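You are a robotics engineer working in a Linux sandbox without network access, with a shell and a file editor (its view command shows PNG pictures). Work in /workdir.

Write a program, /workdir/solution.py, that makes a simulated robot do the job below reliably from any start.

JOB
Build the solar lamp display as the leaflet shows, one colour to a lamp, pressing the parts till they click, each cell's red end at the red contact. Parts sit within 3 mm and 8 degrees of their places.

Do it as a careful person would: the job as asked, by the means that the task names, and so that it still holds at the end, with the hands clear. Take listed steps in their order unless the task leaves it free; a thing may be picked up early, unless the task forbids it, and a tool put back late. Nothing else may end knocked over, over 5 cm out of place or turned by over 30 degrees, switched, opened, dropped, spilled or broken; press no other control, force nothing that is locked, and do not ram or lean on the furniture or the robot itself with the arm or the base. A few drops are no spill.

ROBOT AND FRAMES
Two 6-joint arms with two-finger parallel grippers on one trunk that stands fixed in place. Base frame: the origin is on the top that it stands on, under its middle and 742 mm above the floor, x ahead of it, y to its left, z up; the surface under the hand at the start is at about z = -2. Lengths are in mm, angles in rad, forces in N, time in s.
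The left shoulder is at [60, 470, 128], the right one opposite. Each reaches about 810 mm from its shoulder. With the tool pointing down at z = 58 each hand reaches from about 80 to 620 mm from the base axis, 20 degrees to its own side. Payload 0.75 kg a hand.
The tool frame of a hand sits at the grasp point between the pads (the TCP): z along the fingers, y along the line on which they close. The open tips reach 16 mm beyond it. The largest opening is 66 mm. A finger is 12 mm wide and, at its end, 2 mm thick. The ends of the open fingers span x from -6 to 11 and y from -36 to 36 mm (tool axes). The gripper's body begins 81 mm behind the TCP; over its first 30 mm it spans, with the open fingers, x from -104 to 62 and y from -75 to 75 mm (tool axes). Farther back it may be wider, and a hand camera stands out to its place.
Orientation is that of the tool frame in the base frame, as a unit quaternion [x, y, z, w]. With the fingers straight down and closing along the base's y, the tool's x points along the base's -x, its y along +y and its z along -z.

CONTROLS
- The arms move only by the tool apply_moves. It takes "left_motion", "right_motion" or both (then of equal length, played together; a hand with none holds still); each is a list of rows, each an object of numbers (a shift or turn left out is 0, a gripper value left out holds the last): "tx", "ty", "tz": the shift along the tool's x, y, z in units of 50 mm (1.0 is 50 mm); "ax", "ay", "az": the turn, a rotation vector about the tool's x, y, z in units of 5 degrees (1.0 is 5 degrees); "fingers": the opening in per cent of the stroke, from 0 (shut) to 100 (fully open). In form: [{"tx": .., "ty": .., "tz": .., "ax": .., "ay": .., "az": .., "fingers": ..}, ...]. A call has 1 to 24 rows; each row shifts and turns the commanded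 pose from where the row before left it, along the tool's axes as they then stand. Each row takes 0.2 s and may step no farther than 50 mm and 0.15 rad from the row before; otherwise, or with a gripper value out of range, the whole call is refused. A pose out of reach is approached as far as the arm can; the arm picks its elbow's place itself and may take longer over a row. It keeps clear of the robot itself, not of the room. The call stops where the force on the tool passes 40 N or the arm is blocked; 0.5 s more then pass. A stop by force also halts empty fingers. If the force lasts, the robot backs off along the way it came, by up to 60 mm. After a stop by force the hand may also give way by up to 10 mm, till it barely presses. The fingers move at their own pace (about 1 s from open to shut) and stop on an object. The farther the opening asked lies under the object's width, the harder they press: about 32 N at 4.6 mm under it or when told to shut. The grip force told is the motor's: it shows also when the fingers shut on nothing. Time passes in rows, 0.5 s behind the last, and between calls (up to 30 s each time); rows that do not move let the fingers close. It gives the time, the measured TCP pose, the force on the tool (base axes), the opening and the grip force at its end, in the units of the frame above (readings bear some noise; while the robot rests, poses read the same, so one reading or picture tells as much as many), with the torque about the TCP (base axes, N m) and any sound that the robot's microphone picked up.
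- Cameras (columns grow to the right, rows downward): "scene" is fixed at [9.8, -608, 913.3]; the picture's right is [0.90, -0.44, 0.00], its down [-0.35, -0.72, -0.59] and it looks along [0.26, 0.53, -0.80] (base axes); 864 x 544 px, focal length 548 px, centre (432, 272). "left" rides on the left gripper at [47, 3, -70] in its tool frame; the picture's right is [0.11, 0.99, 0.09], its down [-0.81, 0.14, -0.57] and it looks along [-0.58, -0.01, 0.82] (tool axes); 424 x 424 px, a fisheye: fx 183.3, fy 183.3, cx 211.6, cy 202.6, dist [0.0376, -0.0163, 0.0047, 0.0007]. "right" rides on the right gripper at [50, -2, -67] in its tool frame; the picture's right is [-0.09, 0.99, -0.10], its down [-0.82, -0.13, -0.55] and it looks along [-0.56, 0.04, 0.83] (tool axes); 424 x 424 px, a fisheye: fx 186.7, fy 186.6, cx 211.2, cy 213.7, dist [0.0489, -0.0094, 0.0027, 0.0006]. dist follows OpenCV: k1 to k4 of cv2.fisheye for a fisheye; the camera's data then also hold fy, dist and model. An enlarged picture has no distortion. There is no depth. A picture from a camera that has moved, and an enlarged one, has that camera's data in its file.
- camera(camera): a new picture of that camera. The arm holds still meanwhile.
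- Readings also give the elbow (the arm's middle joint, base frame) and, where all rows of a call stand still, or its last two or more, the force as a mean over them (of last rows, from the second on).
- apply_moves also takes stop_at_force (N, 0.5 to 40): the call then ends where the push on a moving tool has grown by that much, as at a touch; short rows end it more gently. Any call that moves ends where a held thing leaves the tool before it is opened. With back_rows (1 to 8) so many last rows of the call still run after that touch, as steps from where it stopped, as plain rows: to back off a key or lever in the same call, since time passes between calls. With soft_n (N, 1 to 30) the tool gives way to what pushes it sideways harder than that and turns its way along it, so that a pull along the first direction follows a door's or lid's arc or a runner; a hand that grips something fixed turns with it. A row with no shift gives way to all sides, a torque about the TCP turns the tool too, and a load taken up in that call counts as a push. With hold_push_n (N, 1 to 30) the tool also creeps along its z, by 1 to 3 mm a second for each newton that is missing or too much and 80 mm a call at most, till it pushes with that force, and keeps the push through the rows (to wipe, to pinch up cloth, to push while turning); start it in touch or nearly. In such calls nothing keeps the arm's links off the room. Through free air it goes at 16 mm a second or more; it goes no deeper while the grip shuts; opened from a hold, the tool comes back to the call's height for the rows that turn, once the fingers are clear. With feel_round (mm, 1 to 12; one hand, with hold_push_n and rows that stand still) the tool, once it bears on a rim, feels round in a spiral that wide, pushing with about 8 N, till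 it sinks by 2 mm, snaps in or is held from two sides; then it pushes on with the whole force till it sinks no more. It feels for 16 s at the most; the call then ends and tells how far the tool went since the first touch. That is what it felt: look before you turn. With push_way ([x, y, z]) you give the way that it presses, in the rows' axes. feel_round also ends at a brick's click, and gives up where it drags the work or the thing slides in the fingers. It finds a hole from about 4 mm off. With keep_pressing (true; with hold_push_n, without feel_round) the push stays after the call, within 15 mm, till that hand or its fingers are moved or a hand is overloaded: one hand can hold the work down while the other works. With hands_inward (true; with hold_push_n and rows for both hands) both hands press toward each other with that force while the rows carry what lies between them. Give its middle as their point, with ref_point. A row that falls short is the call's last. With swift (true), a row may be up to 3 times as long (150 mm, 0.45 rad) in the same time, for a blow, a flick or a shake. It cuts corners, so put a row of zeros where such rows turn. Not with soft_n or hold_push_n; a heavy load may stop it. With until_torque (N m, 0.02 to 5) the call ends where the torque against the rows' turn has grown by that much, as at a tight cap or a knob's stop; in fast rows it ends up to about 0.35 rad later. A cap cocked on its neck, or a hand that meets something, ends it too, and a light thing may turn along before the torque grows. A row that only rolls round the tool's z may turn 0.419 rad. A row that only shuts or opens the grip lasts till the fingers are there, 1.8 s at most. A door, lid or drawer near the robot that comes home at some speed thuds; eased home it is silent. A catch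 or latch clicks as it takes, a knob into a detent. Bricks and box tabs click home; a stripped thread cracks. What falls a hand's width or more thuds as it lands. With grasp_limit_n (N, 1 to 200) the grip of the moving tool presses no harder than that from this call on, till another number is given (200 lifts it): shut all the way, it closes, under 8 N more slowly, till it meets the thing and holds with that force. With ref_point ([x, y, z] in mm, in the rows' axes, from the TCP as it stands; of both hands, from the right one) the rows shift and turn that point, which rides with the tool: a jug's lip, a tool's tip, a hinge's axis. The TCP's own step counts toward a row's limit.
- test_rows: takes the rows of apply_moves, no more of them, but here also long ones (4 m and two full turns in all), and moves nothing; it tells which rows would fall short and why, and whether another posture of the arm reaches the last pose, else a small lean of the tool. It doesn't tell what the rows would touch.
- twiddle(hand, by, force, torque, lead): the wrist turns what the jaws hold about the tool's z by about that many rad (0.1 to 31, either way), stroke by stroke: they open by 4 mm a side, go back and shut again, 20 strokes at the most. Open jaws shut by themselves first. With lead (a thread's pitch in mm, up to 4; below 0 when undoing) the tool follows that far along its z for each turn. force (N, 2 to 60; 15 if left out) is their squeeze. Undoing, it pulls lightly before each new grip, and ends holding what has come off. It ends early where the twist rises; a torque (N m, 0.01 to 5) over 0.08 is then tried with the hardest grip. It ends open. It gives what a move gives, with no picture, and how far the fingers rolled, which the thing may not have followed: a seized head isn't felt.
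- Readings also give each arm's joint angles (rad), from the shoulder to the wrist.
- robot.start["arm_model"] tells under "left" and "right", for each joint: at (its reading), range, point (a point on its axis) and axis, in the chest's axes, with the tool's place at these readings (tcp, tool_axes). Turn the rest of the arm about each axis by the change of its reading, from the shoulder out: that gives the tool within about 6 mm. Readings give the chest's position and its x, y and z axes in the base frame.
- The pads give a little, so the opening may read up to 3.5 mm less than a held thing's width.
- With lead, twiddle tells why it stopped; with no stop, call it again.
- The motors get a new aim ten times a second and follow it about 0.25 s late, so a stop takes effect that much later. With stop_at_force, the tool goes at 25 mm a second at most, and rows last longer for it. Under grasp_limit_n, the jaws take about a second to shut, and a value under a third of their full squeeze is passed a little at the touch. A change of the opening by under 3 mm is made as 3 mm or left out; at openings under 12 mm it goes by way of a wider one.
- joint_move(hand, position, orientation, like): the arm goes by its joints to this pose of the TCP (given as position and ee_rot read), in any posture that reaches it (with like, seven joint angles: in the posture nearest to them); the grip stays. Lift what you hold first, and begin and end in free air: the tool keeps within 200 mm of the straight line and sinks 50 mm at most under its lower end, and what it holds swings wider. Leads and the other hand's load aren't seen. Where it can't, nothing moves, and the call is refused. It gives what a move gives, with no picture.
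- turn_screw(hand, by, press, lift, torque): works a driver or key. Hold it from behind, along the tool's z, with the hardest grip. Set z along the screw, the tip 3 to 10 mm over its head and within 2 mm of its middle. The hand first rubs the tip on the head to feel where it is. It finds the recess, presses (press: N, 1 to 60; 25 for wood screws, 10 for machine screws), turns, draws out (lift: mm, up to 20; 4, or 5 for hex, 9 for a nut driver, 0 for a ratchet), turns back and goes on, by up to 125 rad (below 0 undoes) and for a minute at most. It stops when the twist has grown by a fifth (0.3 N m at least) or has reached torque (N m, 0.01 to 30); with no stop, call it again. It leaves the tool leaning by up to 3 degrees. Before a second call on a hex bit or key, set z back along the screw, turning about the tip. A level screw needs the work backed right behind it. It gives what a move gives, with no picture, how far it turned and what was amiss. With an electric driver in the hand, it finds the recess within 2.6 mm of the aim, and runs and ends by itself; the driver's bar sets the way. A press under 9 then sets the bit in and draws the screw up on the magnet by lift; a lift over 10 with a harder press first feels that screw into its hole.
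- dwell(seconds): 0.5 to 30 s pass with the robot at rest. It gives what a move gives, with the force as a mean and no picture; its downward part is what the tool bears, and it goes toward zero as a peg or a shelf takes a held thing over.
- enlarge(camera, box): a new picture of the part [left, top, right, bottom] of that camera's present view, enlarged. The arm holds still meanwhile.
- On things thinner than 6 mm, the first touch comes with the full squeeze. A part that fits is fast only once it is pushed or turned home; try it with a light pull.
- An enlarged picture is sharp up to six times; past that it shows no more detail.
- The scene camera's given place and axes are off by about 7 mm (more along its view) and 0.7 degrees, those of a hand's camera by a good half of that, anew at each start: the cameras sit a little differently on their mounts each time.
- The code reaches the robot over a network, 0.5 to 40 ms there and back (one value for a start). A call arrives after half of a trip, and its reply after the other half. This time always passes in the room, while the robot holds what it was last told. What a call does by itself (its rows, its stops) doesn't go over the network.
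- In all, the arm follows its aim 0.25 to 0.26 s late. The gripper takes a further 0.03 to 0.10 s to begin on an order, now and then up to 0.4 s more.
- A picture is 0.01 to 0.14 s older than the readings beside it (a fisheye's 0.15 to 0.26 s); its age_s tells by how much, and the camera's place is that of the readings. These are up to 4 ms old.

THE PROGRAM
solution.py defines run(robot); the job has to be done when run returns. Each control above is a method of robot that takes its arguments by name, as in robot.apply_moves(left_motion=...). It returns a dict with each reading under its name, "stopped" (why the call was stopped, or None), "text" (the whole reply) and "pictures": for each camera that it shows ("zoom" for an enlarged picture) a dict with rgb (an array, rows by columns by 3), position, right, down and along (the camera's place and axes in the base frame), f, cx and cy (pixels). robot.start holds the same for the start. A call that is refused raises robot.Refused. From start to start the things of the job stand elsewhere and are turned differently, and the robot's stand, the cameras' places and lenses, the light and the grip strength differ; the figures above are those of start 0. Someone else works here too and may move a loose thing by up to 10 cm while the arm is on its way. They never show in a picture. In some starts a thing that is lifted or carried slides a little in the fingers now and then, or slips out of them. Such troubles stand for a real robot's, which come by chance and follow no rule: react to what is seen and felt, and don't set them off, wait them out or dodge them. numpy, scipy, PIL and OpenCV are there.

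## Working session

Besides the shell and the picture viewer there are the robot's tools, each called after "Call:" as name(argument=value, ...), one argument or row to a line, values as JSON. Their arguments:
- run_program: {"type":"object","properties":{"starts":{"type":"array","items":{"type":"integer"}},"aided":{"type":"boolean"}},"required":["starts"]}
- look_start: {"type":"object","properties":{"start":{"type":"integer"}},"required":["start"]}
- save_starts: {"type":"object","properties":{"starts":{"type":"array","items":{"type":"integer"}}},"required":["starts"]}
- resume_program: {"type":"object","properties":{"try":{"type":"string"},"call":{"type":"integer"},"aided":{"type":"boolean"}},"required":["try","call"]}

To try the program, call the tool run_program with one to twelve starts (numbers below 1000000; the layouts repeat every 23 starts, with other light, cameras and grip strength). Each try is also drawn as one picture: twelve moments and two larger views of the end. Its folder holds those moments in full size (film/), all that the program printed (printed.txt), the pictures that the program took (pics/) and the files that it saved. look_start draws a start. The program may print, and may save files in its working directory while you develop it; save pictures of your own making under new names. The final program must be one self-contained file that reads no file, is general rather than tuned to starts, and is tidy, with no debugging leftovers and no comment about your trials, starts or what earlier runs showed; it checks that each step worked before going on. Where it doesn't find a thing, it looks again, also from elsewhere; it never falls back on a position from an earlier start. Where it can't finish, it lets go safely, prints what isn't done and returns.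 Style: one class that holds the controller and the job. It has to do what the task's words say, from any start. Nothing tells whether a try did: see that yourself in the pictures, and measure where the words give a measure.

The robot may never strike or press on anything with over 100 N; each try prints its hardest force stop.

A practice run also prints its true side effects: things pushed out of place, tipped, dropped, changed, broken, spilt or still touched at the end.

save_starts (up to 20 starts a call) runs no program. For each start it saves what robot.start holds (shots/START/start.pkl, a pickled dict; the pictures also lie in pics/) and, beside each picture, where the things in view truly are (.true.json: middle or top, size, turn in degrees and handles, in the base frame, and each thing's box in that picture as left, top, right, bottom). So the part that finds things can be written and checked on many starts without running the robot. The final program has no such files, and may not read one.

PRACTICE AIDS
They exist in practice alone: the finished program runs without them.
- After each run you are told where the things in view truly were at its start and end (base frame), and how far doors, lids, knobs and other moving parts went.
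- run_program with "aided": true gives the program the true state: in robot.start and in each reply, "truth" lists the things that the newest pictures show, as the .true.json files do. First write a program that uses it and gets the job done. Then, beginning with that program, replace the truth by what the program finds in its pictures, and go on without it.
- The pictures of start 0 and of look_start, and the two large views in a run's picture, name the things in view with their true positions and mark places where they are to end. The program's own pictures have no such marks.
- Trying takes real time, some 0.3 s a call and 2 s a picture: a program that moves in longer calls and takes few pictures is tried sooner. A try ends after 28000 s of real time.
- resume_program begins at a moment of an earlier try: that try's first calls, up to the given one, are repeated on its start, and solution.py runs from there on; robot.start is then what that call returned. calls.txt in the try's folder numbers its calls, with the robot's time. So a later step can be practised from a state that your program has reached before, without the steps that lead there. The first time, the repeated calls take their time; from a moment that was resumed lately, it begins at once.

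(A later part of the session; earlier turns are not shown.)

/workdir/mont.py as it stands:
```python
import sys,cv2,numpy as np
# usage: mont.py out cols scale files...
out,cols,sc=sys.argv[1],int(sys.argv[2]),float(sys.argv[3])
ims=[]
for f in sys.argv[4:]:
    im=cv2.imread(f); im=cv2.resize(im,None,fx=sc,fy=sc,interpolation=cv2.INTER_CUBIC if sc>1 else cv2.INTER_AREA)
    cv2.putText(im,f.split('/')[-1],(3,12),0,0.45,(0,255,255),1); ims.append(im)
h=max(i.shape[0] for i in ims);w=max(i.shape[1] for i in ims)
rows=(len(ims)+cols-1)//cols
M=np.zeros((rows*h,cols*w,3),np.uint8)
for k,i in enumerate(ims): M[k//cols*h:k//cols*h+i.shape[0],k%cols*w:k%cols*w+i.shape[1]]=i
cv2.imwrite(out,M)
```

View /workdir/v/a.png

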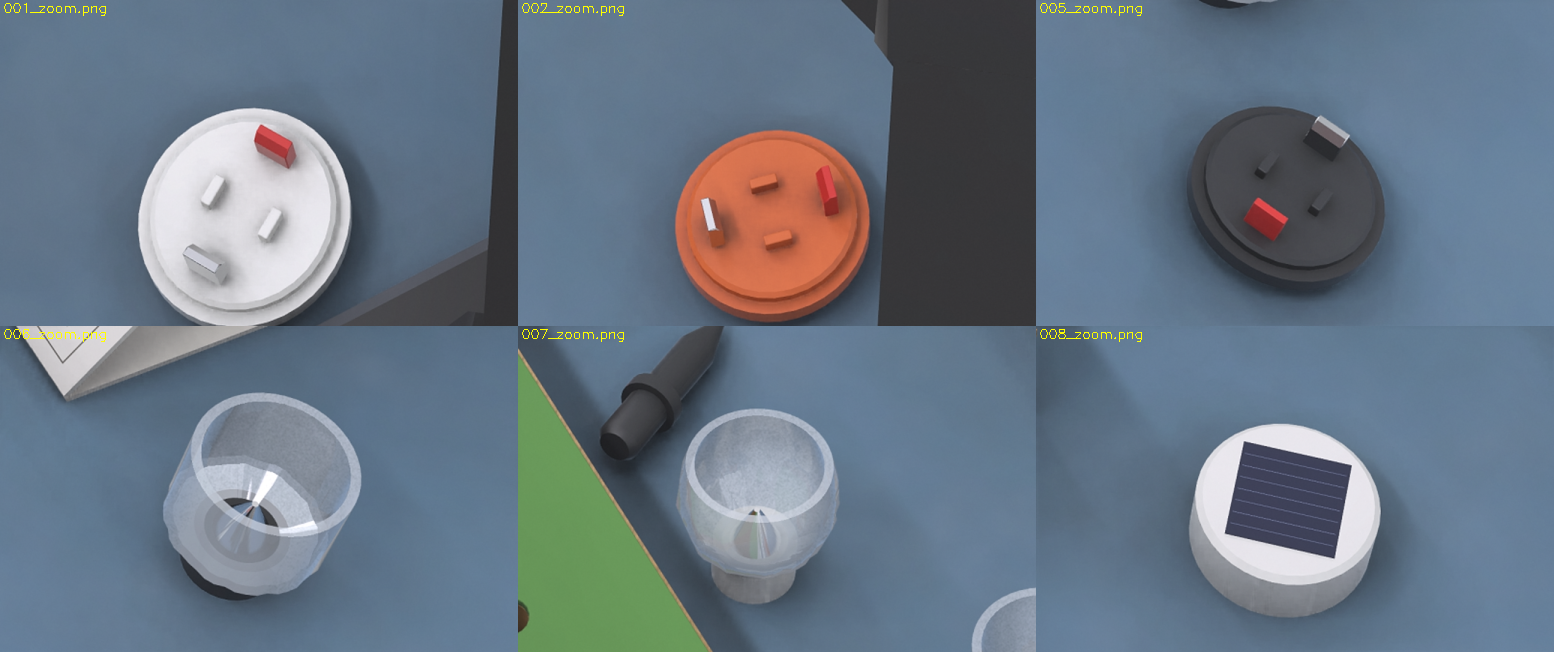

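View /workdir/v/b.png

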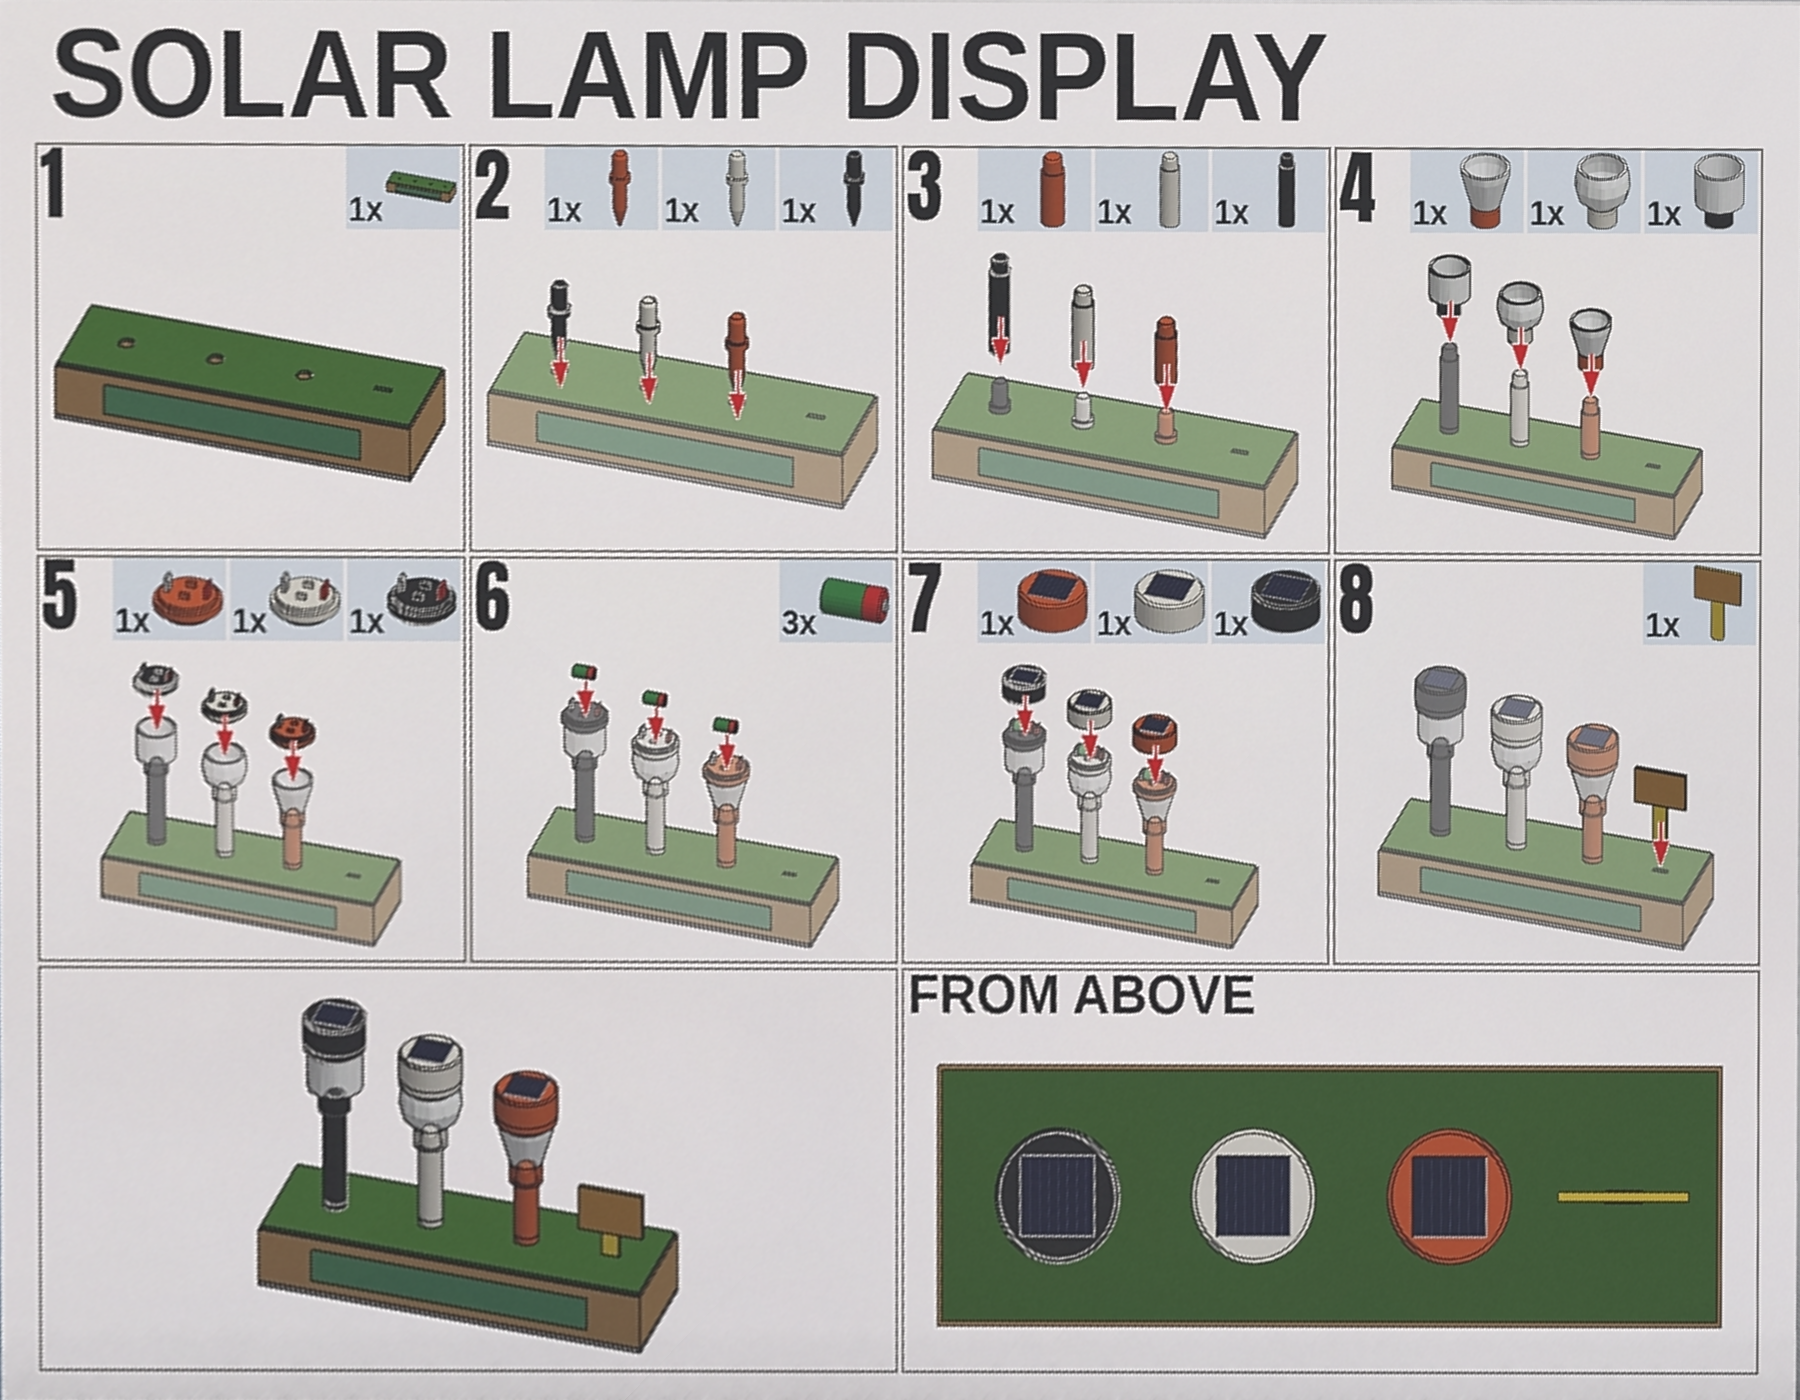

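```bash
cd /workdir; df -h . | tail -1
cat > lib0.py <<'E'
import numpy as np, cv2, pickle, json
from scipy.spatial.transform import Rotation as Rot
def rv(v): return Rot.from_rotvec(v).as_matrix()
def Rx(a): return rv([a,0,0])
def Ry(a): return rv([0,a,0])
def Rz(a): return rv([0,0,a])
def T(R=np.eye(3),p=(0,0,0)):
    M=np.eye(4); M[:3,:3]=R; M[:3,3]=p; return M
def inv(M): return T(M[:3,:3].T,-M[:3,:3].T@M[:3,3])
def ap(M,P): return np.asarray(P,float)@M[:3,:3].T+M[:3,3]
def logR(R): return Rot.from_matrix(R).as_rotvec()
DOWN=np.diag([-1.,1,-1])
SH={'left':np.array([60,470,128.]),'right':np.array([60,-470,128.])}
def q6(hand,q):
    s=-1 if hand=='left' else 1
    return np.array([s*q[0],q[1],q[3],s*q[4],q[5],s*q[6]])
def q7(hand,q):
    s=-1 if hand=='left' else 1
    return [float(x) for x in (s*q[0],q[1],0,q[2],s*q[3],q[4],s*q[5])]
def frames(hand,q):
    A=T(Rz(q[0]),SH[hand]); B=A@T(Ry(q[1])); C=B@T(Ry(q[2]),[59.55,0,300]); D=C@T(Rz(q[3]),[0,0,200]); E=D@T(Ry(q[4]),[0,0,100]); F=E@T(Rz(q[5]),[0,0,104.7]); G=F@T(p=[0,0,95.05])
    return A,B,C,D,E,F,G
def fk(hand,q): return frames(hand,q)[-1]
def pose(r,h): return T(Rot.from_quat(r[h+'_ee_rot']).as_matrix(),r[h+'_position'])
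class Cam:
    def __init__(s,d,rgb=None):
        s.rgb=d.get('rgb',rgb); R=np.array([d['right'],d['down'],d['along']],float).T
        u,_,vt=np.linalg.svd(R); s.T=T(u@vt,d['position']); s.f=np.array([d['f'],d.get('fy',d['f'])]); s.c=np.array([d['cx'],d['cy']]); s.k=np.array(d['dist']) if d.get('model')=='fisheye' else None
    def pc(s,P):
        if s.k is None: return P[...,:2]/P[...,2:]*s.f+s.c
        r=np.hypot(P[...,0],P[...,1])+1e-9; t=np.arctan2(r,P[...,2]); t2=t*t
        td=t*(1+t2*(s.k[0]+t2*(s.k[1]+t2*(s.k[2]+t2*s.k[3]))))
        return P[...,:2]*(td/r)[...,None]*s.f+s.c
    def px(s,P): return s.pc(ap(inv(s.T),P))
    def rc(s,uv):
        n=(np.asarray(uv,float)-s.c)/s.f
        if s.k is None:
            d=np.concatenate([n,np.ones_like(n[...,:1])],-1); return d/np.linalg.norm(d,axis=-1,keepdims=True)
        td=np.linalg.norm(n,axis=-1)+1e-9; t=td.copy()
        for _ in range(8):
            t2=t*t; t=td/(1+t2*(s.k[0]+t2*(s.k[1]+t2*(s.k[2]+t2*s.k[3]))))
        return np.concatenate([n*(np.sin(t)/td)[...,None],np.cos(t)[...,None]],-1)
    def ray(s,uv): return s.rc(uv)@s.T[:3,:3].T
    def on(s,uv,z):
        d=s.ray(uv); o=s.T[:3,3]; return o+d*((z-o[2])/d[...,2])[...,None]
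def load(p): return Cam(json.load(open(p+'.json')),cv2.imread(p+'.png')[...,::-1].copy())
def jm(robot,h,M,like=None):
    k={} if like is None else {'like':like}
    return robot.joint_move(hand=h,position=[float(x) for x in M[:3,3]],orientation=[float(x) for x in Rot.from_matrix(M[:3,:3]).as_quat()],**k)
def tool(p,yaw=0,tilt=0,side=0): return T(Rz(yaw)@Ry(-tilt)@Rx(side)@DOWN,p)
np.set_printoptions(precision=2,suppress=True,linewidth=170)
E
python3 - <<'E'
from lib0 import *
d=pickle.load(open('shots/0/start.pkl','rb'))
for h in SH:
    m=d['arm_model'][h]; M=fk(h,q6(h,m['at'])); print(M[:3,3]-[0,0,128]-m['tcp'], np.abs(M[:3,:3].T-m['tool_axes']).max())
c=load('runs/003_start0/pics/009_zoom')
k=2592/2576
C=np.array([[1223,551],[1489,828],[1262,1061],[1070,777],[1426,999]])*k-[864,544]
print(c.on(C[2:],-2))
for z in (180,200,220,240): P=c.on(C[:2],z); print(z,P,np.linalg.norm(P[0]-P[1]))
E
cat > e1.py <<'E'
def run(robot):
    log=[]
    rng=np.random.default_rng(1)
    park={'left':tool([250,560,300],0.4),'right':tool([200,-640,300],-0.8)}
    for h in park: jm(robot,h,park[h])
    robot.dwell(seconds=0.5)
    log.append(('scene',robot.enlarge(camera='scene',box=[300,170,540,370])))
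    for h in ('left','right'):
        sg=1 if h=='left' else -1
        for i in range(36):
            yaw=-sg*rng.uniform(-0.6,2.4); tilt=rng.uniform(-0.5,0.7)
            z=rng.uniform(140,220)
            M=tool([0,0,0],yaw,tilt)
            look=M[:3,:3]@np.array([-0.2,0,1]); 
            tgt=np.array([273,41+sg*rng.uniform(-20,120),58])
            p=tgt+look*(z-58)/look[2]
            p[1]=min(p[1],210)
            M[:3,3]=p
            try: r0=jm(robot,h,M,q7(h,[-sg*1,0.3,1.2,0,1.5,yaw*-1-sg*1]))
            except robot.Refused as e: print(i,'refused',e); continue
            r=robot.dwell(seconds=0.6)
            c=robot.camera(camera=h)
            log.append((h,M,r0,r,c))
            print(h,i,pose(r0,h)[:3,3]-p,pose(r,h)[:3,3]-p,np.degrees(logR(M[:3,:3].T@pose(r,h)[:3,:3])),r[h+'_joint angles'],r[h+'_force'])
        jm(robot,h,park[h])
    pickle.dump(log,open('log.pkl','wb'))
E
cat lib0.py e1.py > solution.py
```

```text
/dev/vda        252G  1.4G   80G   2% /
[-0.03  0.   -0.06] 0.0009197927380867679
[-0.1  -0.03 -0.05] 0.0008937579056165698
[[ 511.56 -231.43   -2.  ]
 [ 535.49  176.28   -2.  ]
 [ 696.31 -243.61   -2.  ]]
180 [[ 752.54  250.22  180.  ]
 [ 729.38 -196.82  180.  ]] 447.6349319309466
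200 [[ 732.28  226.81  200.  ]
 [ 709.76 -208.03  200.  ]] 435.4261515700862
220 [[ 712.02  203.4   220.  ]
 [ 690.13 -219.25  220.  ]] 423.21737120922575
240 [[ 691.77  180.    240.  ]
 [ 670.51 -230.46  240.  ]] 411.0085908483652
```

Call:
run_program(
  starts=[0,23],
)

```text
start 0: the program ran to its end; ended at 202 s after 208 calls; force stops 0; side effects: none; picture: runs/005_start0/film.png
truly, at the start (base frame, mm): lamp display stand middle [273.0, 41.0, 28.0], turned -91.0 degrees; price sign middle [303.0, 313.0, 53.0], turned -2.0 degrees; black lamp spike middle [391.0, 90.0, 9.0], turned -46.0 degrees; black lamp tube middle [328.0, 384.0, 59.0], turned -12.0 degrees; black lamp lens middle [530.0, -300.0, 28.0], turned 98.0 degrees; black lamp head middle [493.0, -377.0, 13.0], turned -159.0 degrees; rechargeable cell middle [204.0, 454.0, 14.0], turned 94.0 degrees; black lamp lid middle [285.0, -464.0, 10.0], turned 173.0 degrees; white lamp spike middle [411.0, 493.0, 10.0], turned -56.0 degrees; white lamp tube middle [452.0, 270.0, 10.0], turned 50.0 degrees; white lamp lens middle [381.0, 3.0, 28.0], turned -98.0 degrees; white lamp head middle [28.0, -330.0, 13.0], turned 35.0 degrees; rechargeable cell middle [233.0, 326.0, 14.0], turned -36.0 degrees; white lamp lid middle [380.0, -222.0, 10.0], turned -132.0 degrees; orange lamp spike middle [196.0, 355.0, 16.0], turned -83.0 degrees; orange lamp tube middle [369.0, 200.0, 10.0], turned -84.0 degrees
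truly, at the end (base frame, mm): lamp display stand middle [273.0, 41.0, 28.0], turned -91.0 degrees; price sign middle [303.0, 313.0, 53.0], turned -2.0 degrees; black lamp spike middle [391.0, 90.0, 9.0], turned -46.0 degrees; black lamp tube middle [328.0, 384.0, 59.0], turned -12.0 degrees; black lamp lens middle [530.0, -300.0, 28.0], turned 98.0 degrees; black lamp head middle [493.0, -377.0, 13.0], turned -159.0 degrees; rechargeable cell middle [204.0, 454.0, 14.0], turned 94.0 degrees; black lamp lid middle [285.0, -464.0, 10.0], turned 173.0 degrees; white lamp spike middle [411.0, 493.0, 10.0], turned -56.0 degrees; white lamp tube middle [452.0, 270.0, 10.0], turned 50.0 degrees; white lamp lens middle [381.0, 3.0, 28.0], turned -98.0 degrees; rechargeable cell middle [233.0, 326.0, 14.0], turned -36.0 degrees; white lamp lid middle [380.0, -222.0, 10.0], turned -132.0 degrees; orange lamp spike middle [196.0, 355.0, 16.0], turned -83.0 degrees; orange lamp tube middle [369.0, 200.0, 10.0], turned -84.0 degrees; orange lamp lens middle [429.0, -112.0, 28.0], turned 156.0 degrees
24, 0.452, 0.0, 1.248, -0.113, 1.625, -0.621] [-3.6, -9.8, -2.4]
right 17 [ 2.75 -1.56 -9.64] [ 2.65 -1.76 -9.94] [0.36 1.74 0.11] [1.173, -0.075, 0.0, 1.899, -0.08, 0.927, 0.19] [3.8, 6.2, 1.5]
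right 18 [-2.39 -0.91 -9.78] [-2.49 -1.11 -9.28] [ 1.38 -0.25 -0.2 ] [1.004, 0.527, 0.0, 0.979, 0.272, 1.676, 1.52] [-6.0, -9.4, -4.3]
right 19 [  0.11  -0.81 -16.05] [  0.41  -0.71 -16.35] [ 1.91  0.23 -1.36] [1.588, 0.517, 0.0, 1.267, -0.627, 1.515, 1.785] [0.8, 12.4, 0.2]
right 20 [ -3.3   -1.59 -10.71] [ -3.9   -1.49 -11.01] [ 1.29  0.21 -0.65] [1.429, 0.731, 0.0, 0.752, -0.358, 1.686, 1.552] [-1.3, -11.0, -2.7]
right 21 [ -0.11  -0.09 -18.34] [ -1.11   0.01 -18.24] [ 2.27 -0.05  0.75] [1.005, 0.578, 0.0, 1.054, 0.284, 1.58, 1.466] [6.8, 12.1, 1.4]
right 22 [ 1.28 -0.57 -5.33] [ 1.48 -0.77 -5.33] [0.86 1.12 0.31] [1.588, -0.45, 0.0, 2.194, -0.548, 1.028, 1.044] [0.3, 5.2, 1.7]
right 23 [-3.66 -3.66 -9.8 ] [-3.76 -3.26 -9.7 ] [-0.52  1.67  0.39] [1.04, -0.031, 0.0, 1.763, 0.218, 0.969, -0.454] [-3.9, -5.0, -1.2]
right 24 [ 0.82 -4.31 -8.99] [ 0.82 -4.21 -8.99] [1.44 0.33 0.11] [1.117, 0.51, 0.0, 1.14, 0.068, 1.532, 1.36] [-3.7, -8.4, -1.2]
25 refused it found no way there; nothing moved
right 26 [ -1.92   1.33 -17.32] [ -1.92   1.33 -17.32] [-0.96  2.    0.42] [1.079, 0.384, 0.0, 1.251, 0.145, 1.307, -0.564] [4.3, 10.4, 1.8]
right 27 [  2.05  -1.76 -15.31] [  1.95  -2.26 -15.61] [ 1.12  1.64 -0.21] [1.269, 0.262, 0.0, 1.559, -0.197, 1.093, 0.651] [3.9, 8.6, 1.1]
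right 28 [ -1.35  -2.36 -10.02] [-1.85 -2.06 -9.72] [ 1.4  -0.19  0.2 ] [0.96, 0.6, 0.0, 1.005, 0.396, 1.59, 1.494] [-4.5, -7.1, -1.6]
right 29 [  1.25  -1.62 -14.33] [  1.45  -1.82 -14.43] [1.01 1.81 0.01] [1.393, 0.155, 0.0, 1.726, -0.408, 0.86, 0.813] [1.4, 8.9, 0.4]
right 30 [-2.8  -1.17 -7.64] [-2.8  -1.27 -7.54] [-0.49  0.91 -0.23] [1.223, 0.646, 0.0, 0.962, -0.271, 1.887, -0.696] [-5.2, -11.7, -3.3]
right 31 [-2.95 -2.44 -9.67] [-3.45 -1.64 -9.87] [-0.68  1.45 -0.6 ] [1.164, 0.672, 0.0, 0.853, -0.047, 1.726, -0.511] [-4.0, -10.1, -1.5]
right 32 [  2.51  -0.66 -15.7 ] [  2.31  -0.76 -15.8 ] [ 1.89  1.07 -0.79] [1.52, 0.311, 0.0, 1.482, -0.529, 1.178, 1.262] [1.1, 9.6, 1.0]
right 33 [ -2.79  -1.92 -10.24] [ -2.89  -1.82 -10.24] [-1.15  0.65  0.52] [1.03, 0.585, 0.0, 1.025, 0.223, 1.456, -1.162] [-6.5, -10.1, -2.0]
34 refused it found no way there; nothing moved
right 35 [  1.21   0.73 -18.14] [  1.31   0.63 -18.04] [ 1.87 -0.78 -1.06] [1.499, 0.564, 0.0, 0.969, -0.435, 1.831, 1.925] [1.8, 8.9, 0.1]

start 23: the program ran to its end; ended at 201 s after 208 calls; force stops 0; side effects: none; picture: runs/005_start23/film.png
truly, at the start (base frame, mm): lamp display stand middle [273.0, 41.0, 28.0], turned -91.0 degrees; price sign middle [303.0, 313.0, 53.0], turned -2.0 degrees; black lamp spike middle [391.0, 90.0, 9.0], turned -46.0 degrees; black lamp tube middle [328.0, 384.0, 59.0], turned -12.0 degrees; black lamp lens middle [530.0, -300.0, 28.0], turned 98.0 degrees; black lamp head middle [493.0, -377.0, 13.0], turned -159.0 degrees; rechargeable cell middle [204.0, 454.0, 14.0], turned 94.0 degrees; black lamp lid middle [285.0, -464.0, 10.0], turned 173.0 degrees; white lamp spike middle [411.0, 493.0, 10.0], turned -56.0 degrees; white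 lamp tube middle [452.0, 270.0, 10.0], turned 50.0 degrees; white lamp lens middle [381.0, 3.0, 28.0], turned -98.0 degrees; white lamp head middle [28.0, -330.0, 13.0], turned 35.0 degrees; rechargeable cell middle [233.0, 326.0, 14.0], turned -36.0 degrees; white lamp lid middle [380.0, -222.0, 10.0], turned -132.0 degrees; orange lamp spike middle [196.0, 355.0, 16.0], turned -83.0 degrees; orange lamp tube middle [369.0, 200.0, 10.0], turned -84.0 degrees
truly, at the end (base frame, mm): lamp display stand middle [273.0, 41.0, 28.0], turned -91.0 degrees; price sign middle [303.0, 313.0, 53.0], turned -2.0 degrees; black lamp spike middle [391.0, 90.0, 9.0], turned -46.0 degrees; black lamp tube middle [328.0, 384.0, 59.0], turned -12.0 degrees; black lamp lens middle [530.0, -300.0, 28.0], turned 98.0 degrees; black lamp head middle [493.0, -377.0, 13.0], turned -159.0 degrees; rechargeable cell middle [204.0, 454.0, 14.0], turned 94.0 degrees; black lamp lid middle [285.0, -464.0, 10.0], turned 173.0 degrees; white lamp spike middle [411.0, 493.0, 10.0], turned -56.0 degrees; white lamp tube middle [452.0, 270.0, 10.0], turned 50.0 degrees; white lamp lens middle [381.0, 3.0, 28.0], turned -98.0 degrees; rechargeable cell middle [233.0, 326.0, 14.0], turned -36.0 degrees; white lamp lid middle [380.0, -222.0, 10.0], turned -132.0 degrees; orange lamp spike middle [196.0, 355.0, 16.0], turned -83.0 degrees; orange lamp tube middle [369.0, 200.0, 10.0], turned -84.0 degrees; orange lamp lens middle [429.0, -112.0, 28.0], turned 156.0 degrees
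244, -0.115, 1.628, -0.623] [-3.6, -8.8, -2.5]
right 17 [ 2.25 -1.06 -9.74] [ 2.05 -1.26 -9.94] [ 0.44  1.81 -0.01] [1.175, -0.073, 0.0, 1.897, -0.084, 0.927, 0.194] [4.0, 6.7, 1.9]
right 18 [-2.49 -0.81 -9.38] [-2.69 -0.41 -9.08] [ 1.52 -0.17 -0.18] [1.005, 0.534, 0.0, 0.967, 0.272, 1.684, 1.52] [-8.0, -10.2, -3.6]
right 19 [  1.01  -1.21 -16.75] [  1.51  -1.41 -16.95] [ 1.79 -0.02 -1.31] [1.587, 0.515, 0.0, 1.274, -0.63, 1.511, 1.789] [1.2, 5.5, -1.9]
right 20 [ -2.1   -2.09 -10.91] [ -2.4   -1.99 -11.01] [ 1.32 -0.03 -0.42] [1.428, 0.73, 0.0, 0.756, -0.361, 1.682, 1.555] [-2.4, -13.1, -3.2]
right 21 [  0.29   0.41 -18.54] [  0.09   0.31 -18.34] [2.2  0.09 0.63] [1.004, 0.581, 0.0, 1.051, 0.286, 1.583, 1.463] [7.2, 12.0, 0.6]
right 22 [ 1.58 -0.47 -5.63] [ 1.78 -0.57 -5.63] [0.75 0.79 0.42] [1.588, -0.454, 0.0, 2.199, -0.553, 1.023, 1.051] [0.9, 6.0, 1.8]
right 23 [ -4.36  -3.46 -10.1 ] [ -4.46  -3.16 -10.1 ] [-0.62  1.5   0.08] [1.04, -0.033, 0.0, 1.766, 0.222, 0.965, -0.461] [-4.2, -5.4, -0.6]
right 24 [ 0.82 -4.11 -9.19] [ 1.62 -4.11 -9.29] [ 1.22  0.36 -0.01] [1.115, 0.508, 0.0, 1.141, 0.068, 1.529, 1.356] [-1.2, -4.6, 0.9]
25 refused it found no way there; nothing moved
right 26 [ -2.12   1.43 -17.72] [ -2.12   1.43 -17.72] [-1.12  1.84  0.45] [1.079, 0.384, 0.0, 1.251, 0.148, 1.307, -0.567] [4.4, 10.9, 1.1]
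right 27 [  1.45  -1.66 -14.51] [  1.55  -1.76 -14.91] [ 0.99  2.08 -0.04] [1.269, 0.265, 0.0, 1.552, -0.19, 1.101, 0.649] [3.7, 8.7, 0.5]
right 28 [ -1.55  -2.96 -10.12] [ -2.05  -2.76 -10.02] [ 1.29 -0.16  0.17] [0.958, 0.597, 0.0, 1.014, 0.396, 1.585, 1.491] [-6.2, -10.2, -2.9]
right 29 [  1.55  -1.42 -14.33] [  1.75  -1.12 -14.23] [1.01 1.81 0.01] [1.393, 0.159, 0.0, 1.724, -0.408, 0.862, 0.815] [1.1, 8.3, 0.5]
right 30 [-2.9  -0.77 -8.14] [-2.9  -0.77 -8.04] [-0.4   1.16 -0.47] [1.225, 0.651, 0.0, 0.958, -0.274, 1.888, -0.698] [-4.4, -12.5, -2.7]
right 31 [-2.55 -3.54 -9.47] [-2.85 -2.74 -9.37] [-0.76  1.36 -0.6 ] [1.162, 0.668, 0.0, 0.859, -0.045, 1.726, -0.515] [-5.6, -12.1, -1.8]
right 32 [  1.71  -1.06 -15.9 ] [  1.81  -1.16 -16.  ] [ 1.78  1.05 -0.76] [1.52, 0.307, 0.0, 1.485, -0.527, 1.175, 1.262] [2.4, 10.4, 0.8]
right 33 [-3.39 -1.92 -9.94] [-3.59 -1.82 -9.84] [-1.43  0.91  0.3 ] [1.033, 0.59, 0.0, 1.018, 0.222, 1.466, -1.162] [-7.7, -10.0, -2.5]
34 refused it found no way there; nothing moved
right 35 [  1.61  -0.37 -20.94] [  1.71  -0.37 -20.94] [ 2.44 -0.84 -1.17] [1.497, 0.567, 0.0, 0.972, -0.431, 1.836, 1.923] [0.2, 1.1, -3.5]
```

```bash
cd /workdir; ls runs/005_start0 ; cd runs/005_start0/pics; ls *.png | head -12;  python3 ../../../mont.py ../../../v/a.png 4 1 $(ls *left.png | sed -n 2,5p) $(ls *right.png | sed -n 2,5p)
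```

```text
calls.txt
film
film.png
log.pkl
pics
printed.txt
solution.py
000_left.png
000_right.png
000_scene.png
005_zoom.png
008_left.png
012_left.png
016_left.png
020_left.png
023_left.png
027_left.png
030_left.png
034_left.png
```

View /workdir/v/a.png

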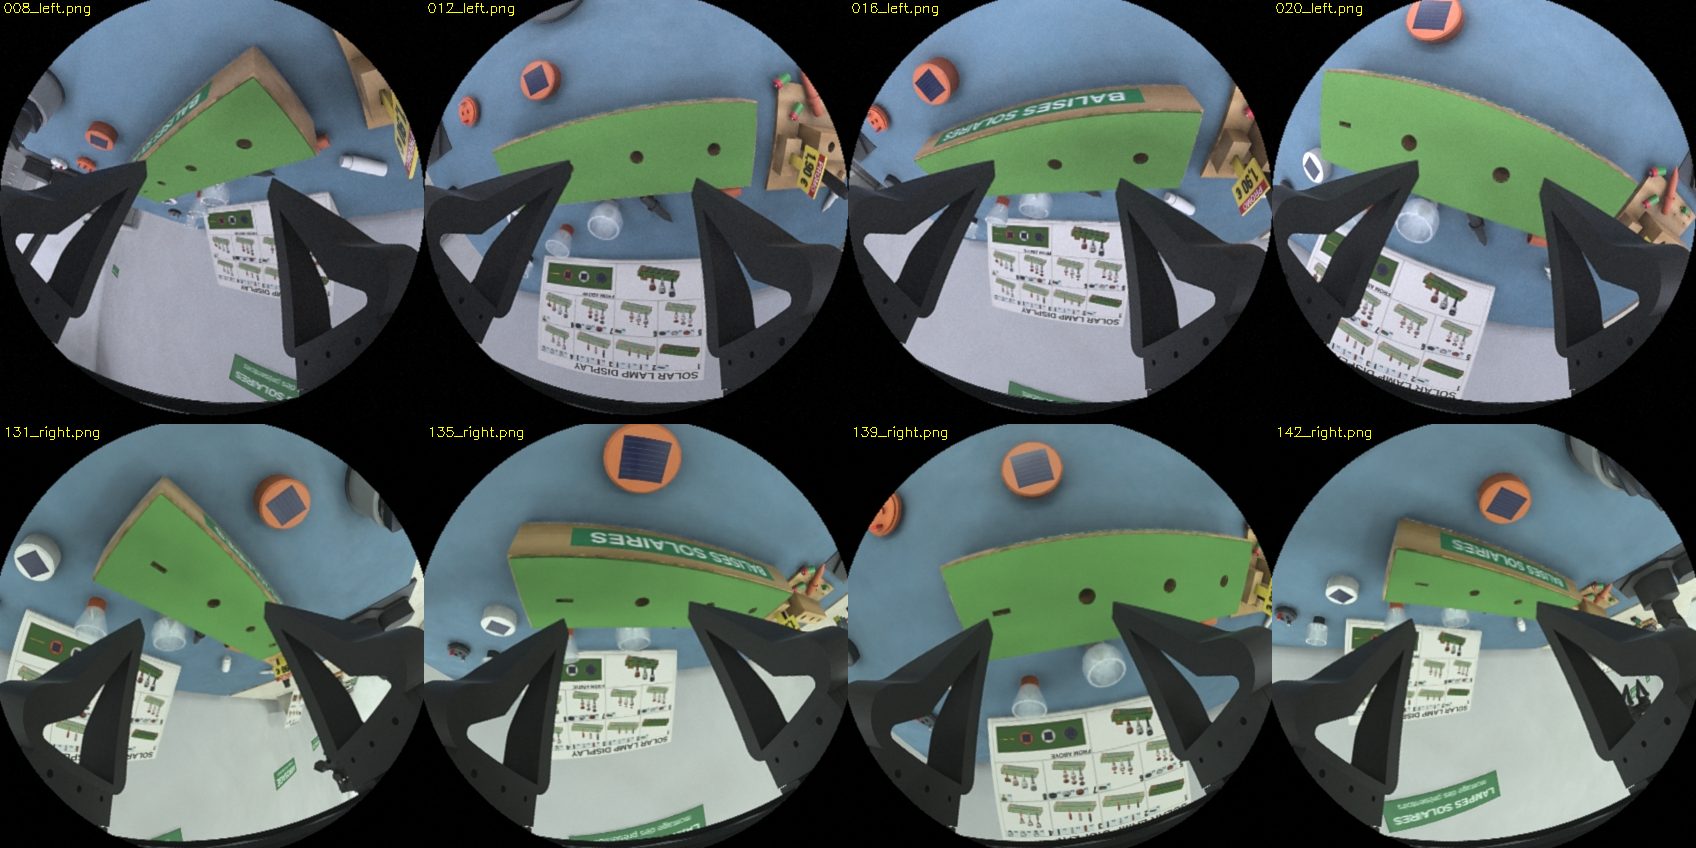

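```bash
cd /workdir; cat > a1.py <<'E'
from lib0 import *
from scipy import ndimage as ni
from scipy.optimize import least_squares
for s in (0,23):
    log=pickle.load(open(f'runs/005_start{s}/log.pkl','rb'))
    c=Cam(log[0][1]['pictures']['zoom'])
    S=T(Rz(np.radians(-91)),[273,41,58.5])
    k=4
    X,Y=np.meshgrid(np.arange(-220,220,1/k),np.arange(90,-90,-1/k))
    uv=c.px(ap(S,np.stack([X,Y,0*X],-1))).astype(np.float32)
    im=cv2.remap(c.rgb,uv[...,0],uv[...,1],cv2.INTER_CUBIC)
    cv2.imwrite(f'v/st{s}.png',im[...,::-1])
    f=cv2.GaussianBlur(im.astype(float),(0,0),1.5); g=(f[...,1]-np.maximum(f[...,0],f[...,2]))
    m=(g>np.median(g[g>20])*0.4).astype(np.uint8)
    cs,hi=cv2.findContours(m,cv2.RETR_CCOMP,cv2.CHAIN_APPROX_NONE)
    for ct in cs:
        if cv2.contourArea(ct)>500:
            (x,y),(w,h),a=cv2.minAreaRect(ct); print(s,np.array([x/k-220,90-y/k,w/k,h/k,a,np.sqrt(cv2.contourArea(ct)/np.pi)*2/k]))
E
python3 a1.py
```

```text
0 [-90.35 -77.95  26.05   5.15  12.99   8.9 ]
0 [152.25 -74.12   5.75  27.5   90.    10.31]
0 [ 10.75 -13.38 109.99 367.28  88.79 225.77]
0 [-117.88  -16.25   15.25   16.5     0.     15.94]
0 [149.5  -10.33   5.62  17.56  88.67  10.73]
0 [-25.62 -14.13  15.91  16.26  45.    16.11]
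0 [ 66.88 -12.25  15.73  16.44  45.    16.14]
23 [-215.38  -84.12   11.25    9.25   90.      8.8 ]
23 [ 15.75 -48.52   8.39 274.48  89.82  43.68]
23 [-72.34 -49.52  16.3    5.02   8.13   7.77]
23 [-90.24 -49.16  21.32   5.62   6.58  10.25]
23 [-30.5  -49.08   6.62  72.99  89.74  20.07]
23 [  0.41  17.71 112.91 375.11  89.86 230.78]
23 [142.12  18.25  17.75   5.5    0.    10.75]
23 [-130.5    17.12   16.09   16.44   45.     16.31]
23 [-36.    17.5   16.    16.5    0.    16.32]
23 [58.25 17.87 16.09 16.79 45.   16.45]
```

View /workdir/v/st0.png

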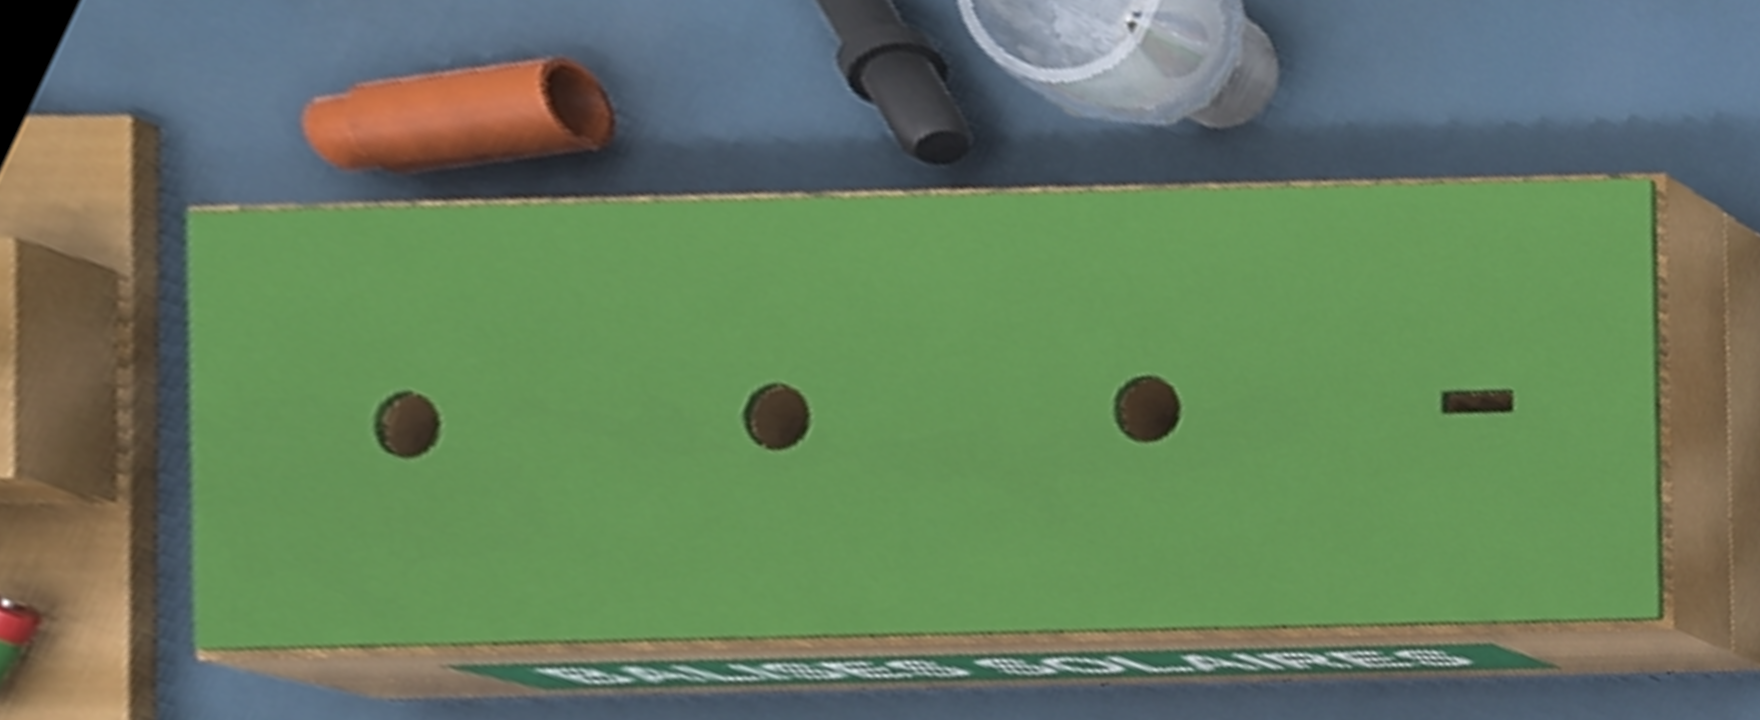

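```bash
cd /workdir; cat > a2.py <<'E'
from lib0 import *
from scipy import ndimage as ni
from scipy.optimize import least_squares
def sdbox(P,c,h):
    d=np.abs(P-c)-h; return np.linalg.norm(np.maximum(d,0),axis=1)+np.minimum(d.max(1),0)
def sd(P):
    d=sdbox(P,[0,0],[178.7,53.7])
    for x in (-125,-35,55): d=np.maximum(d,7.9-np.linalg.norm(P-[x,0],axis=1))
    return np.maximum(d,-sdbox(P,[135,0],[8.6,2.7]))
def fitcam(c,bad,S,s):
    f=cv2.GaussianBlur(c.rgb.astype(np.float32),(0,0),0.7); g=f[...,1]-np.maximum(f[...,0],f[...,2])
    g[(f[...,0]<0.5*f[...,1])]=0
    lv=np.median(g[g>20]); m=g>lv*0.5
    l,n=ni.label(m); sz=np.bincount(l.ravel()); sz[0]=0; m=l==sz.argmax()
    cs,_=cv2.findContours(m.astype(np.uint8),cv2.RETR_LIST,cv2.CHAIN_APPROX_NONE)
    p=np.vstack([x[:,0] for x in cs if len(x)>8]); p=p[~bad[p[:,1],p[:,0]]]
    gy,gx=np.gradient(g); G=np.stack([gx,gy],-1)[p[:,1],p[:,0]]; n2=(G**2).sum(1)+1e-3
    p=p-G*np.clip((g[p[:,1],p[:,0]]-lv*0.5)/n2,-.2,.2)[:,None]+0.5
    nn=G/np.sqrt(n2)[:,None]
    r=c.rc(p); r2=c.rc(p+nn)
    C0=inv(S)@c.T
    def pl(C,r):
        d=r@C[:3,:3].T; return (C[:3,3]+d*(-C[2,3]/np.minimum(d[:,2],-.05))[:,None])[:,:2]/s
    def res(x,w): return np.r_[sd(pl(C0@T(rv(x[:3]/100),x[3:]),r))*w,x*0.02]
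    best=None
    for x0 in [np.zeros(6)]+[np.r_[a,b,0,0,0,0] for a in(-6,6) for b in (-6,6)]:
        x=x0
        for fs in (10,2,0.5):
            C=C0@T(rv(x[:3]/100),x[3:]); w=1/(np.linalg.norm(pl(C,r)-pl(C,r2),axis=1)+.2)
            o=least_squares(res,x,args=(w,),loss='cauchy',f_scale=fs); x=o.x
        q=np.mean(np.abs(o.fun)<0.7)
        if best is None or q>best[0]: best=(q,x,np.sqrt(np.diag(np.linalg.inv(o.jac.T@o.jac))))
        if q>0.85: break
    return best
if __name__=='__main__':
  out={}
  for st in (0,23):
    log=pickle.load(open(f'runs/005_start{st}/log.pkl','rb'))
    S=T(Rz(np.radians(-90.7)),[273,41,58.5]); s=374/360
    for h in SH:
        L=[l for l in log if l[0]==h]
        cams=[Cam(l[4]['pictures'][h]) for l in L]
        mx=np.percentile([c.rgb.max(2) for c in cams],80,axis=0); bad=ni.binary_dilation(mx<90,iterations=4)
        D=[]
        for l,c in zip(L,cams):
            q,x,sg=fitcam(c,bad,S,s)
            Ct=c.T@T(rv(x[:3]/100),x[3:]); M=pose(l[3],h); X=inv(M)@c.T; Mt=Ct@inv(X)
            qq=q6(h,l[3][h+'_joint angles'])
            D.append((qq,M,X,Ct,q,sg,l[1],l[3]))
            if st==0 and len(D)<16: print(h,'%.2f'%q,'q',qq,'rot(tool)',np.degrees(logR(M[:3,:3].T@Mt[:3,:3])),'dp',Mt[:3,3]-M[:3,3],sg.max().round(1))
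        out[st,h]=D
  pickle.dump(out,open('cal.pkl','wb'))
E
python3 a2.py
```

```text
left 0.98 q [-1.11 -0.51  2.46  0.2   0.59 -0.31] rot(tool) [ 0.78 -0.73 -2.9 ] dp [0.65 0.64 2.58] 1.3
left 0.97 q [-1.12  0.22  1.38  0.01  1.56 -0.78] rot(tool) [ 1.03 -1.7  -2.13] dp [-5.05  0.85 -0.55] 1.4
left 1.00 q [-1.38 -0.04  1.93  0.43  1.07 -1.16] rot(tool) [ 1.24 -0.22 -2.49] dp [-0.9   2.08 -1.21] 0.8
left 0.96 q [-1.13  0.37  1.33 -0.01  1.47 -1.31] rot(tool) [ 1.46 -0.71 -2.39] dp [-3.83  1.48 -0.63] 0.8
left 0.94 q [-1.02  0.17  1.56  0.1   1.57  0.62] rot(tool) [ 0.88 -0.75 -2.32] dp [ 1.58 -3.33  1.9 ] 1.9
left 0.98 q [-0.76  0.26  1.45 -0.36  1.45  1.56] rot(tool) [ 0.44 -1.63 -2.64] dp [ 4.09 -4.19  1.11] 1.0
left 0.99 q [-1.68  0.4   1.34  0.64  1.59 -1.84] rot(tool) [ 0.43  0.35 -2.31] dp [-2.87  1.71 -2.37] 2.0
left 0.99 q [-0.85 -0.36  2.14 -0.21  0.99  0.51] rot(tool) [ 0.34 -0.91 -2.53] dp [ 1.17 -0.85  4.88] 1.4
left 0.95 q [-1.25  0.51  1.05  0.13  1.63 -1.72] rot(tool) [ 1.04 -0.12 -2.36] dp [-4.85  1.29 -0.07] 1.0
left 0.99 q [-0.92 -0.27  2.1  -0.26  0.87  0.54] rot(tool) [-0.14 -1.11 -2.38] dp [ 0.27 -1.43  3.74] 1.2
left 1.00 q [-0.89  0.05  1.7  -0.1   1.36  1.05] rot(tool) [ 0.31 -0.94 -2.42] dp [ 2.06 -3.65  2.38] 1.7
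left 1.00 q [-1.53  0.06  1.7   0.48  1.47 -1.76] rot(tool) [ 0.82  0.32 -2.31] dp [-3.36  2.8  -1.71] 1.2
left 0.98 q [-1.47  0.33  1.47  0.47  1.36 -1.59] rot(tool) [ 0.91  0.39 -2.46] dp [-1.73  2.2  -1.85] 0.8
left 0.99 q [-0.5  -0.01  1.76 -0.54  1.38  1.56] rot(tool) [ 0.07 -1.14 -2.82] dp [ 5.67 -2.23  3.97] 1.6
left 0.95 q [-0.83  0.58  0.95 -0.3   2.03 -0.69] rot(tool) [ 1.49  1.4  -1.71] dp [ 4.37  0.49 -0.89] 2.2
right 0.96 q [ 1.2  -0.1   1.98 -0.16  0.86  0.36] rot(tool) [-0.52 -1.62  1.07] dp [-5.64  6.    8.59] 1.5
right 0.98 q [ 1.46  0.13  1.78 -0.53  1.1   1.39] rot(tool) [-2.12 -0.37  1.25] dp [-6.93  9.42  6.33] 1.6
right 0.96 q [1.12 0.37 1.32 0.02 1.48 1.15] rot(tool) [-1.5  -2.21  1.48] dp [-3.38  7.96  3.63] 0.8
right 0.96 q [ 1.64 -0.19  2.08 -0.68  1.04  1.36] rot(tool) [-2.25  0.22  1.52] dp [-10.05   8.55  10.3 ] 2.8
right 0.99 q [1.08 0.4  1.23 0.01 1.66 0.12] rot(tool) [ 0.66 -1.62  1.92] dp [-2.56  7.74  4.46] 1.6
right 0.96 q [ 1.75  0.48  1.16 -0.67  1.65  1.73] rot(tool) [-1.96  0.41  1.82] dp [-6.09 13.33  7.36] 3.0
right 0.98 q [ 1.14  0.52  1.04 -0.01  1.65 -0.18] rot(tool) [ 1.63 -1.5   1.67] dp [-3.91  8.05  4.95] 1.1
right 0.97 q [ 1.06  0.3   1.46  0.01  1.4  -0.59] rot(tool) [ 1.87 -0.66  1.44] dp [-2.43  5.92  5.43] 1.3
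right 0.96 q [ 0.93  0.25  1.4   0.19  1.43 -1.03] rot(tool) [ 1.82 -0.03  1.55] dp [-0.01  3.82  5.12] 1.7
right 0.99 q [ 1.34  0.24  1.63 -0.35  1.05  0.99] rot(tool) [-1.46 -1.23  1.19] dp [-5.89  9.05  6.45] 0.6
right 0.97 q [ 1.22  0.58  1.01 -0.05  1.52  0.7 ] rot(tool) [-0.81 -2.24  1.5 ] dp [-3.84  8.13  5.52] 1.0
right 0.99 q [1.13 0.46 1.06 0.   1.69 0.04] rot(tool) [ 1.06 -1.77  1.89] dp [-3.6   8.13  5.06] 1.5
right 0.94 q [ 0.9   0.32  1.37  0.34  1.32 -1.14] rot(tool) [1.69 0.09 1.52] dp [0.49 3.28 4.53] 0.9
right 0.96 q [ 1.12  0.45  1.25 -0.11  1.62 -0.62] rot(tool) [ 1.65 -0.65  1.58] dp [-2.41  7.23  4.69] 1.2
right 0.96 q [ 1.17 -0.07  1.9  -0.08  0.93  0.19] rot(tool) [ 0.06 -1.71  1.02] dp [-5.36  5.69  8.34] 1.6
```

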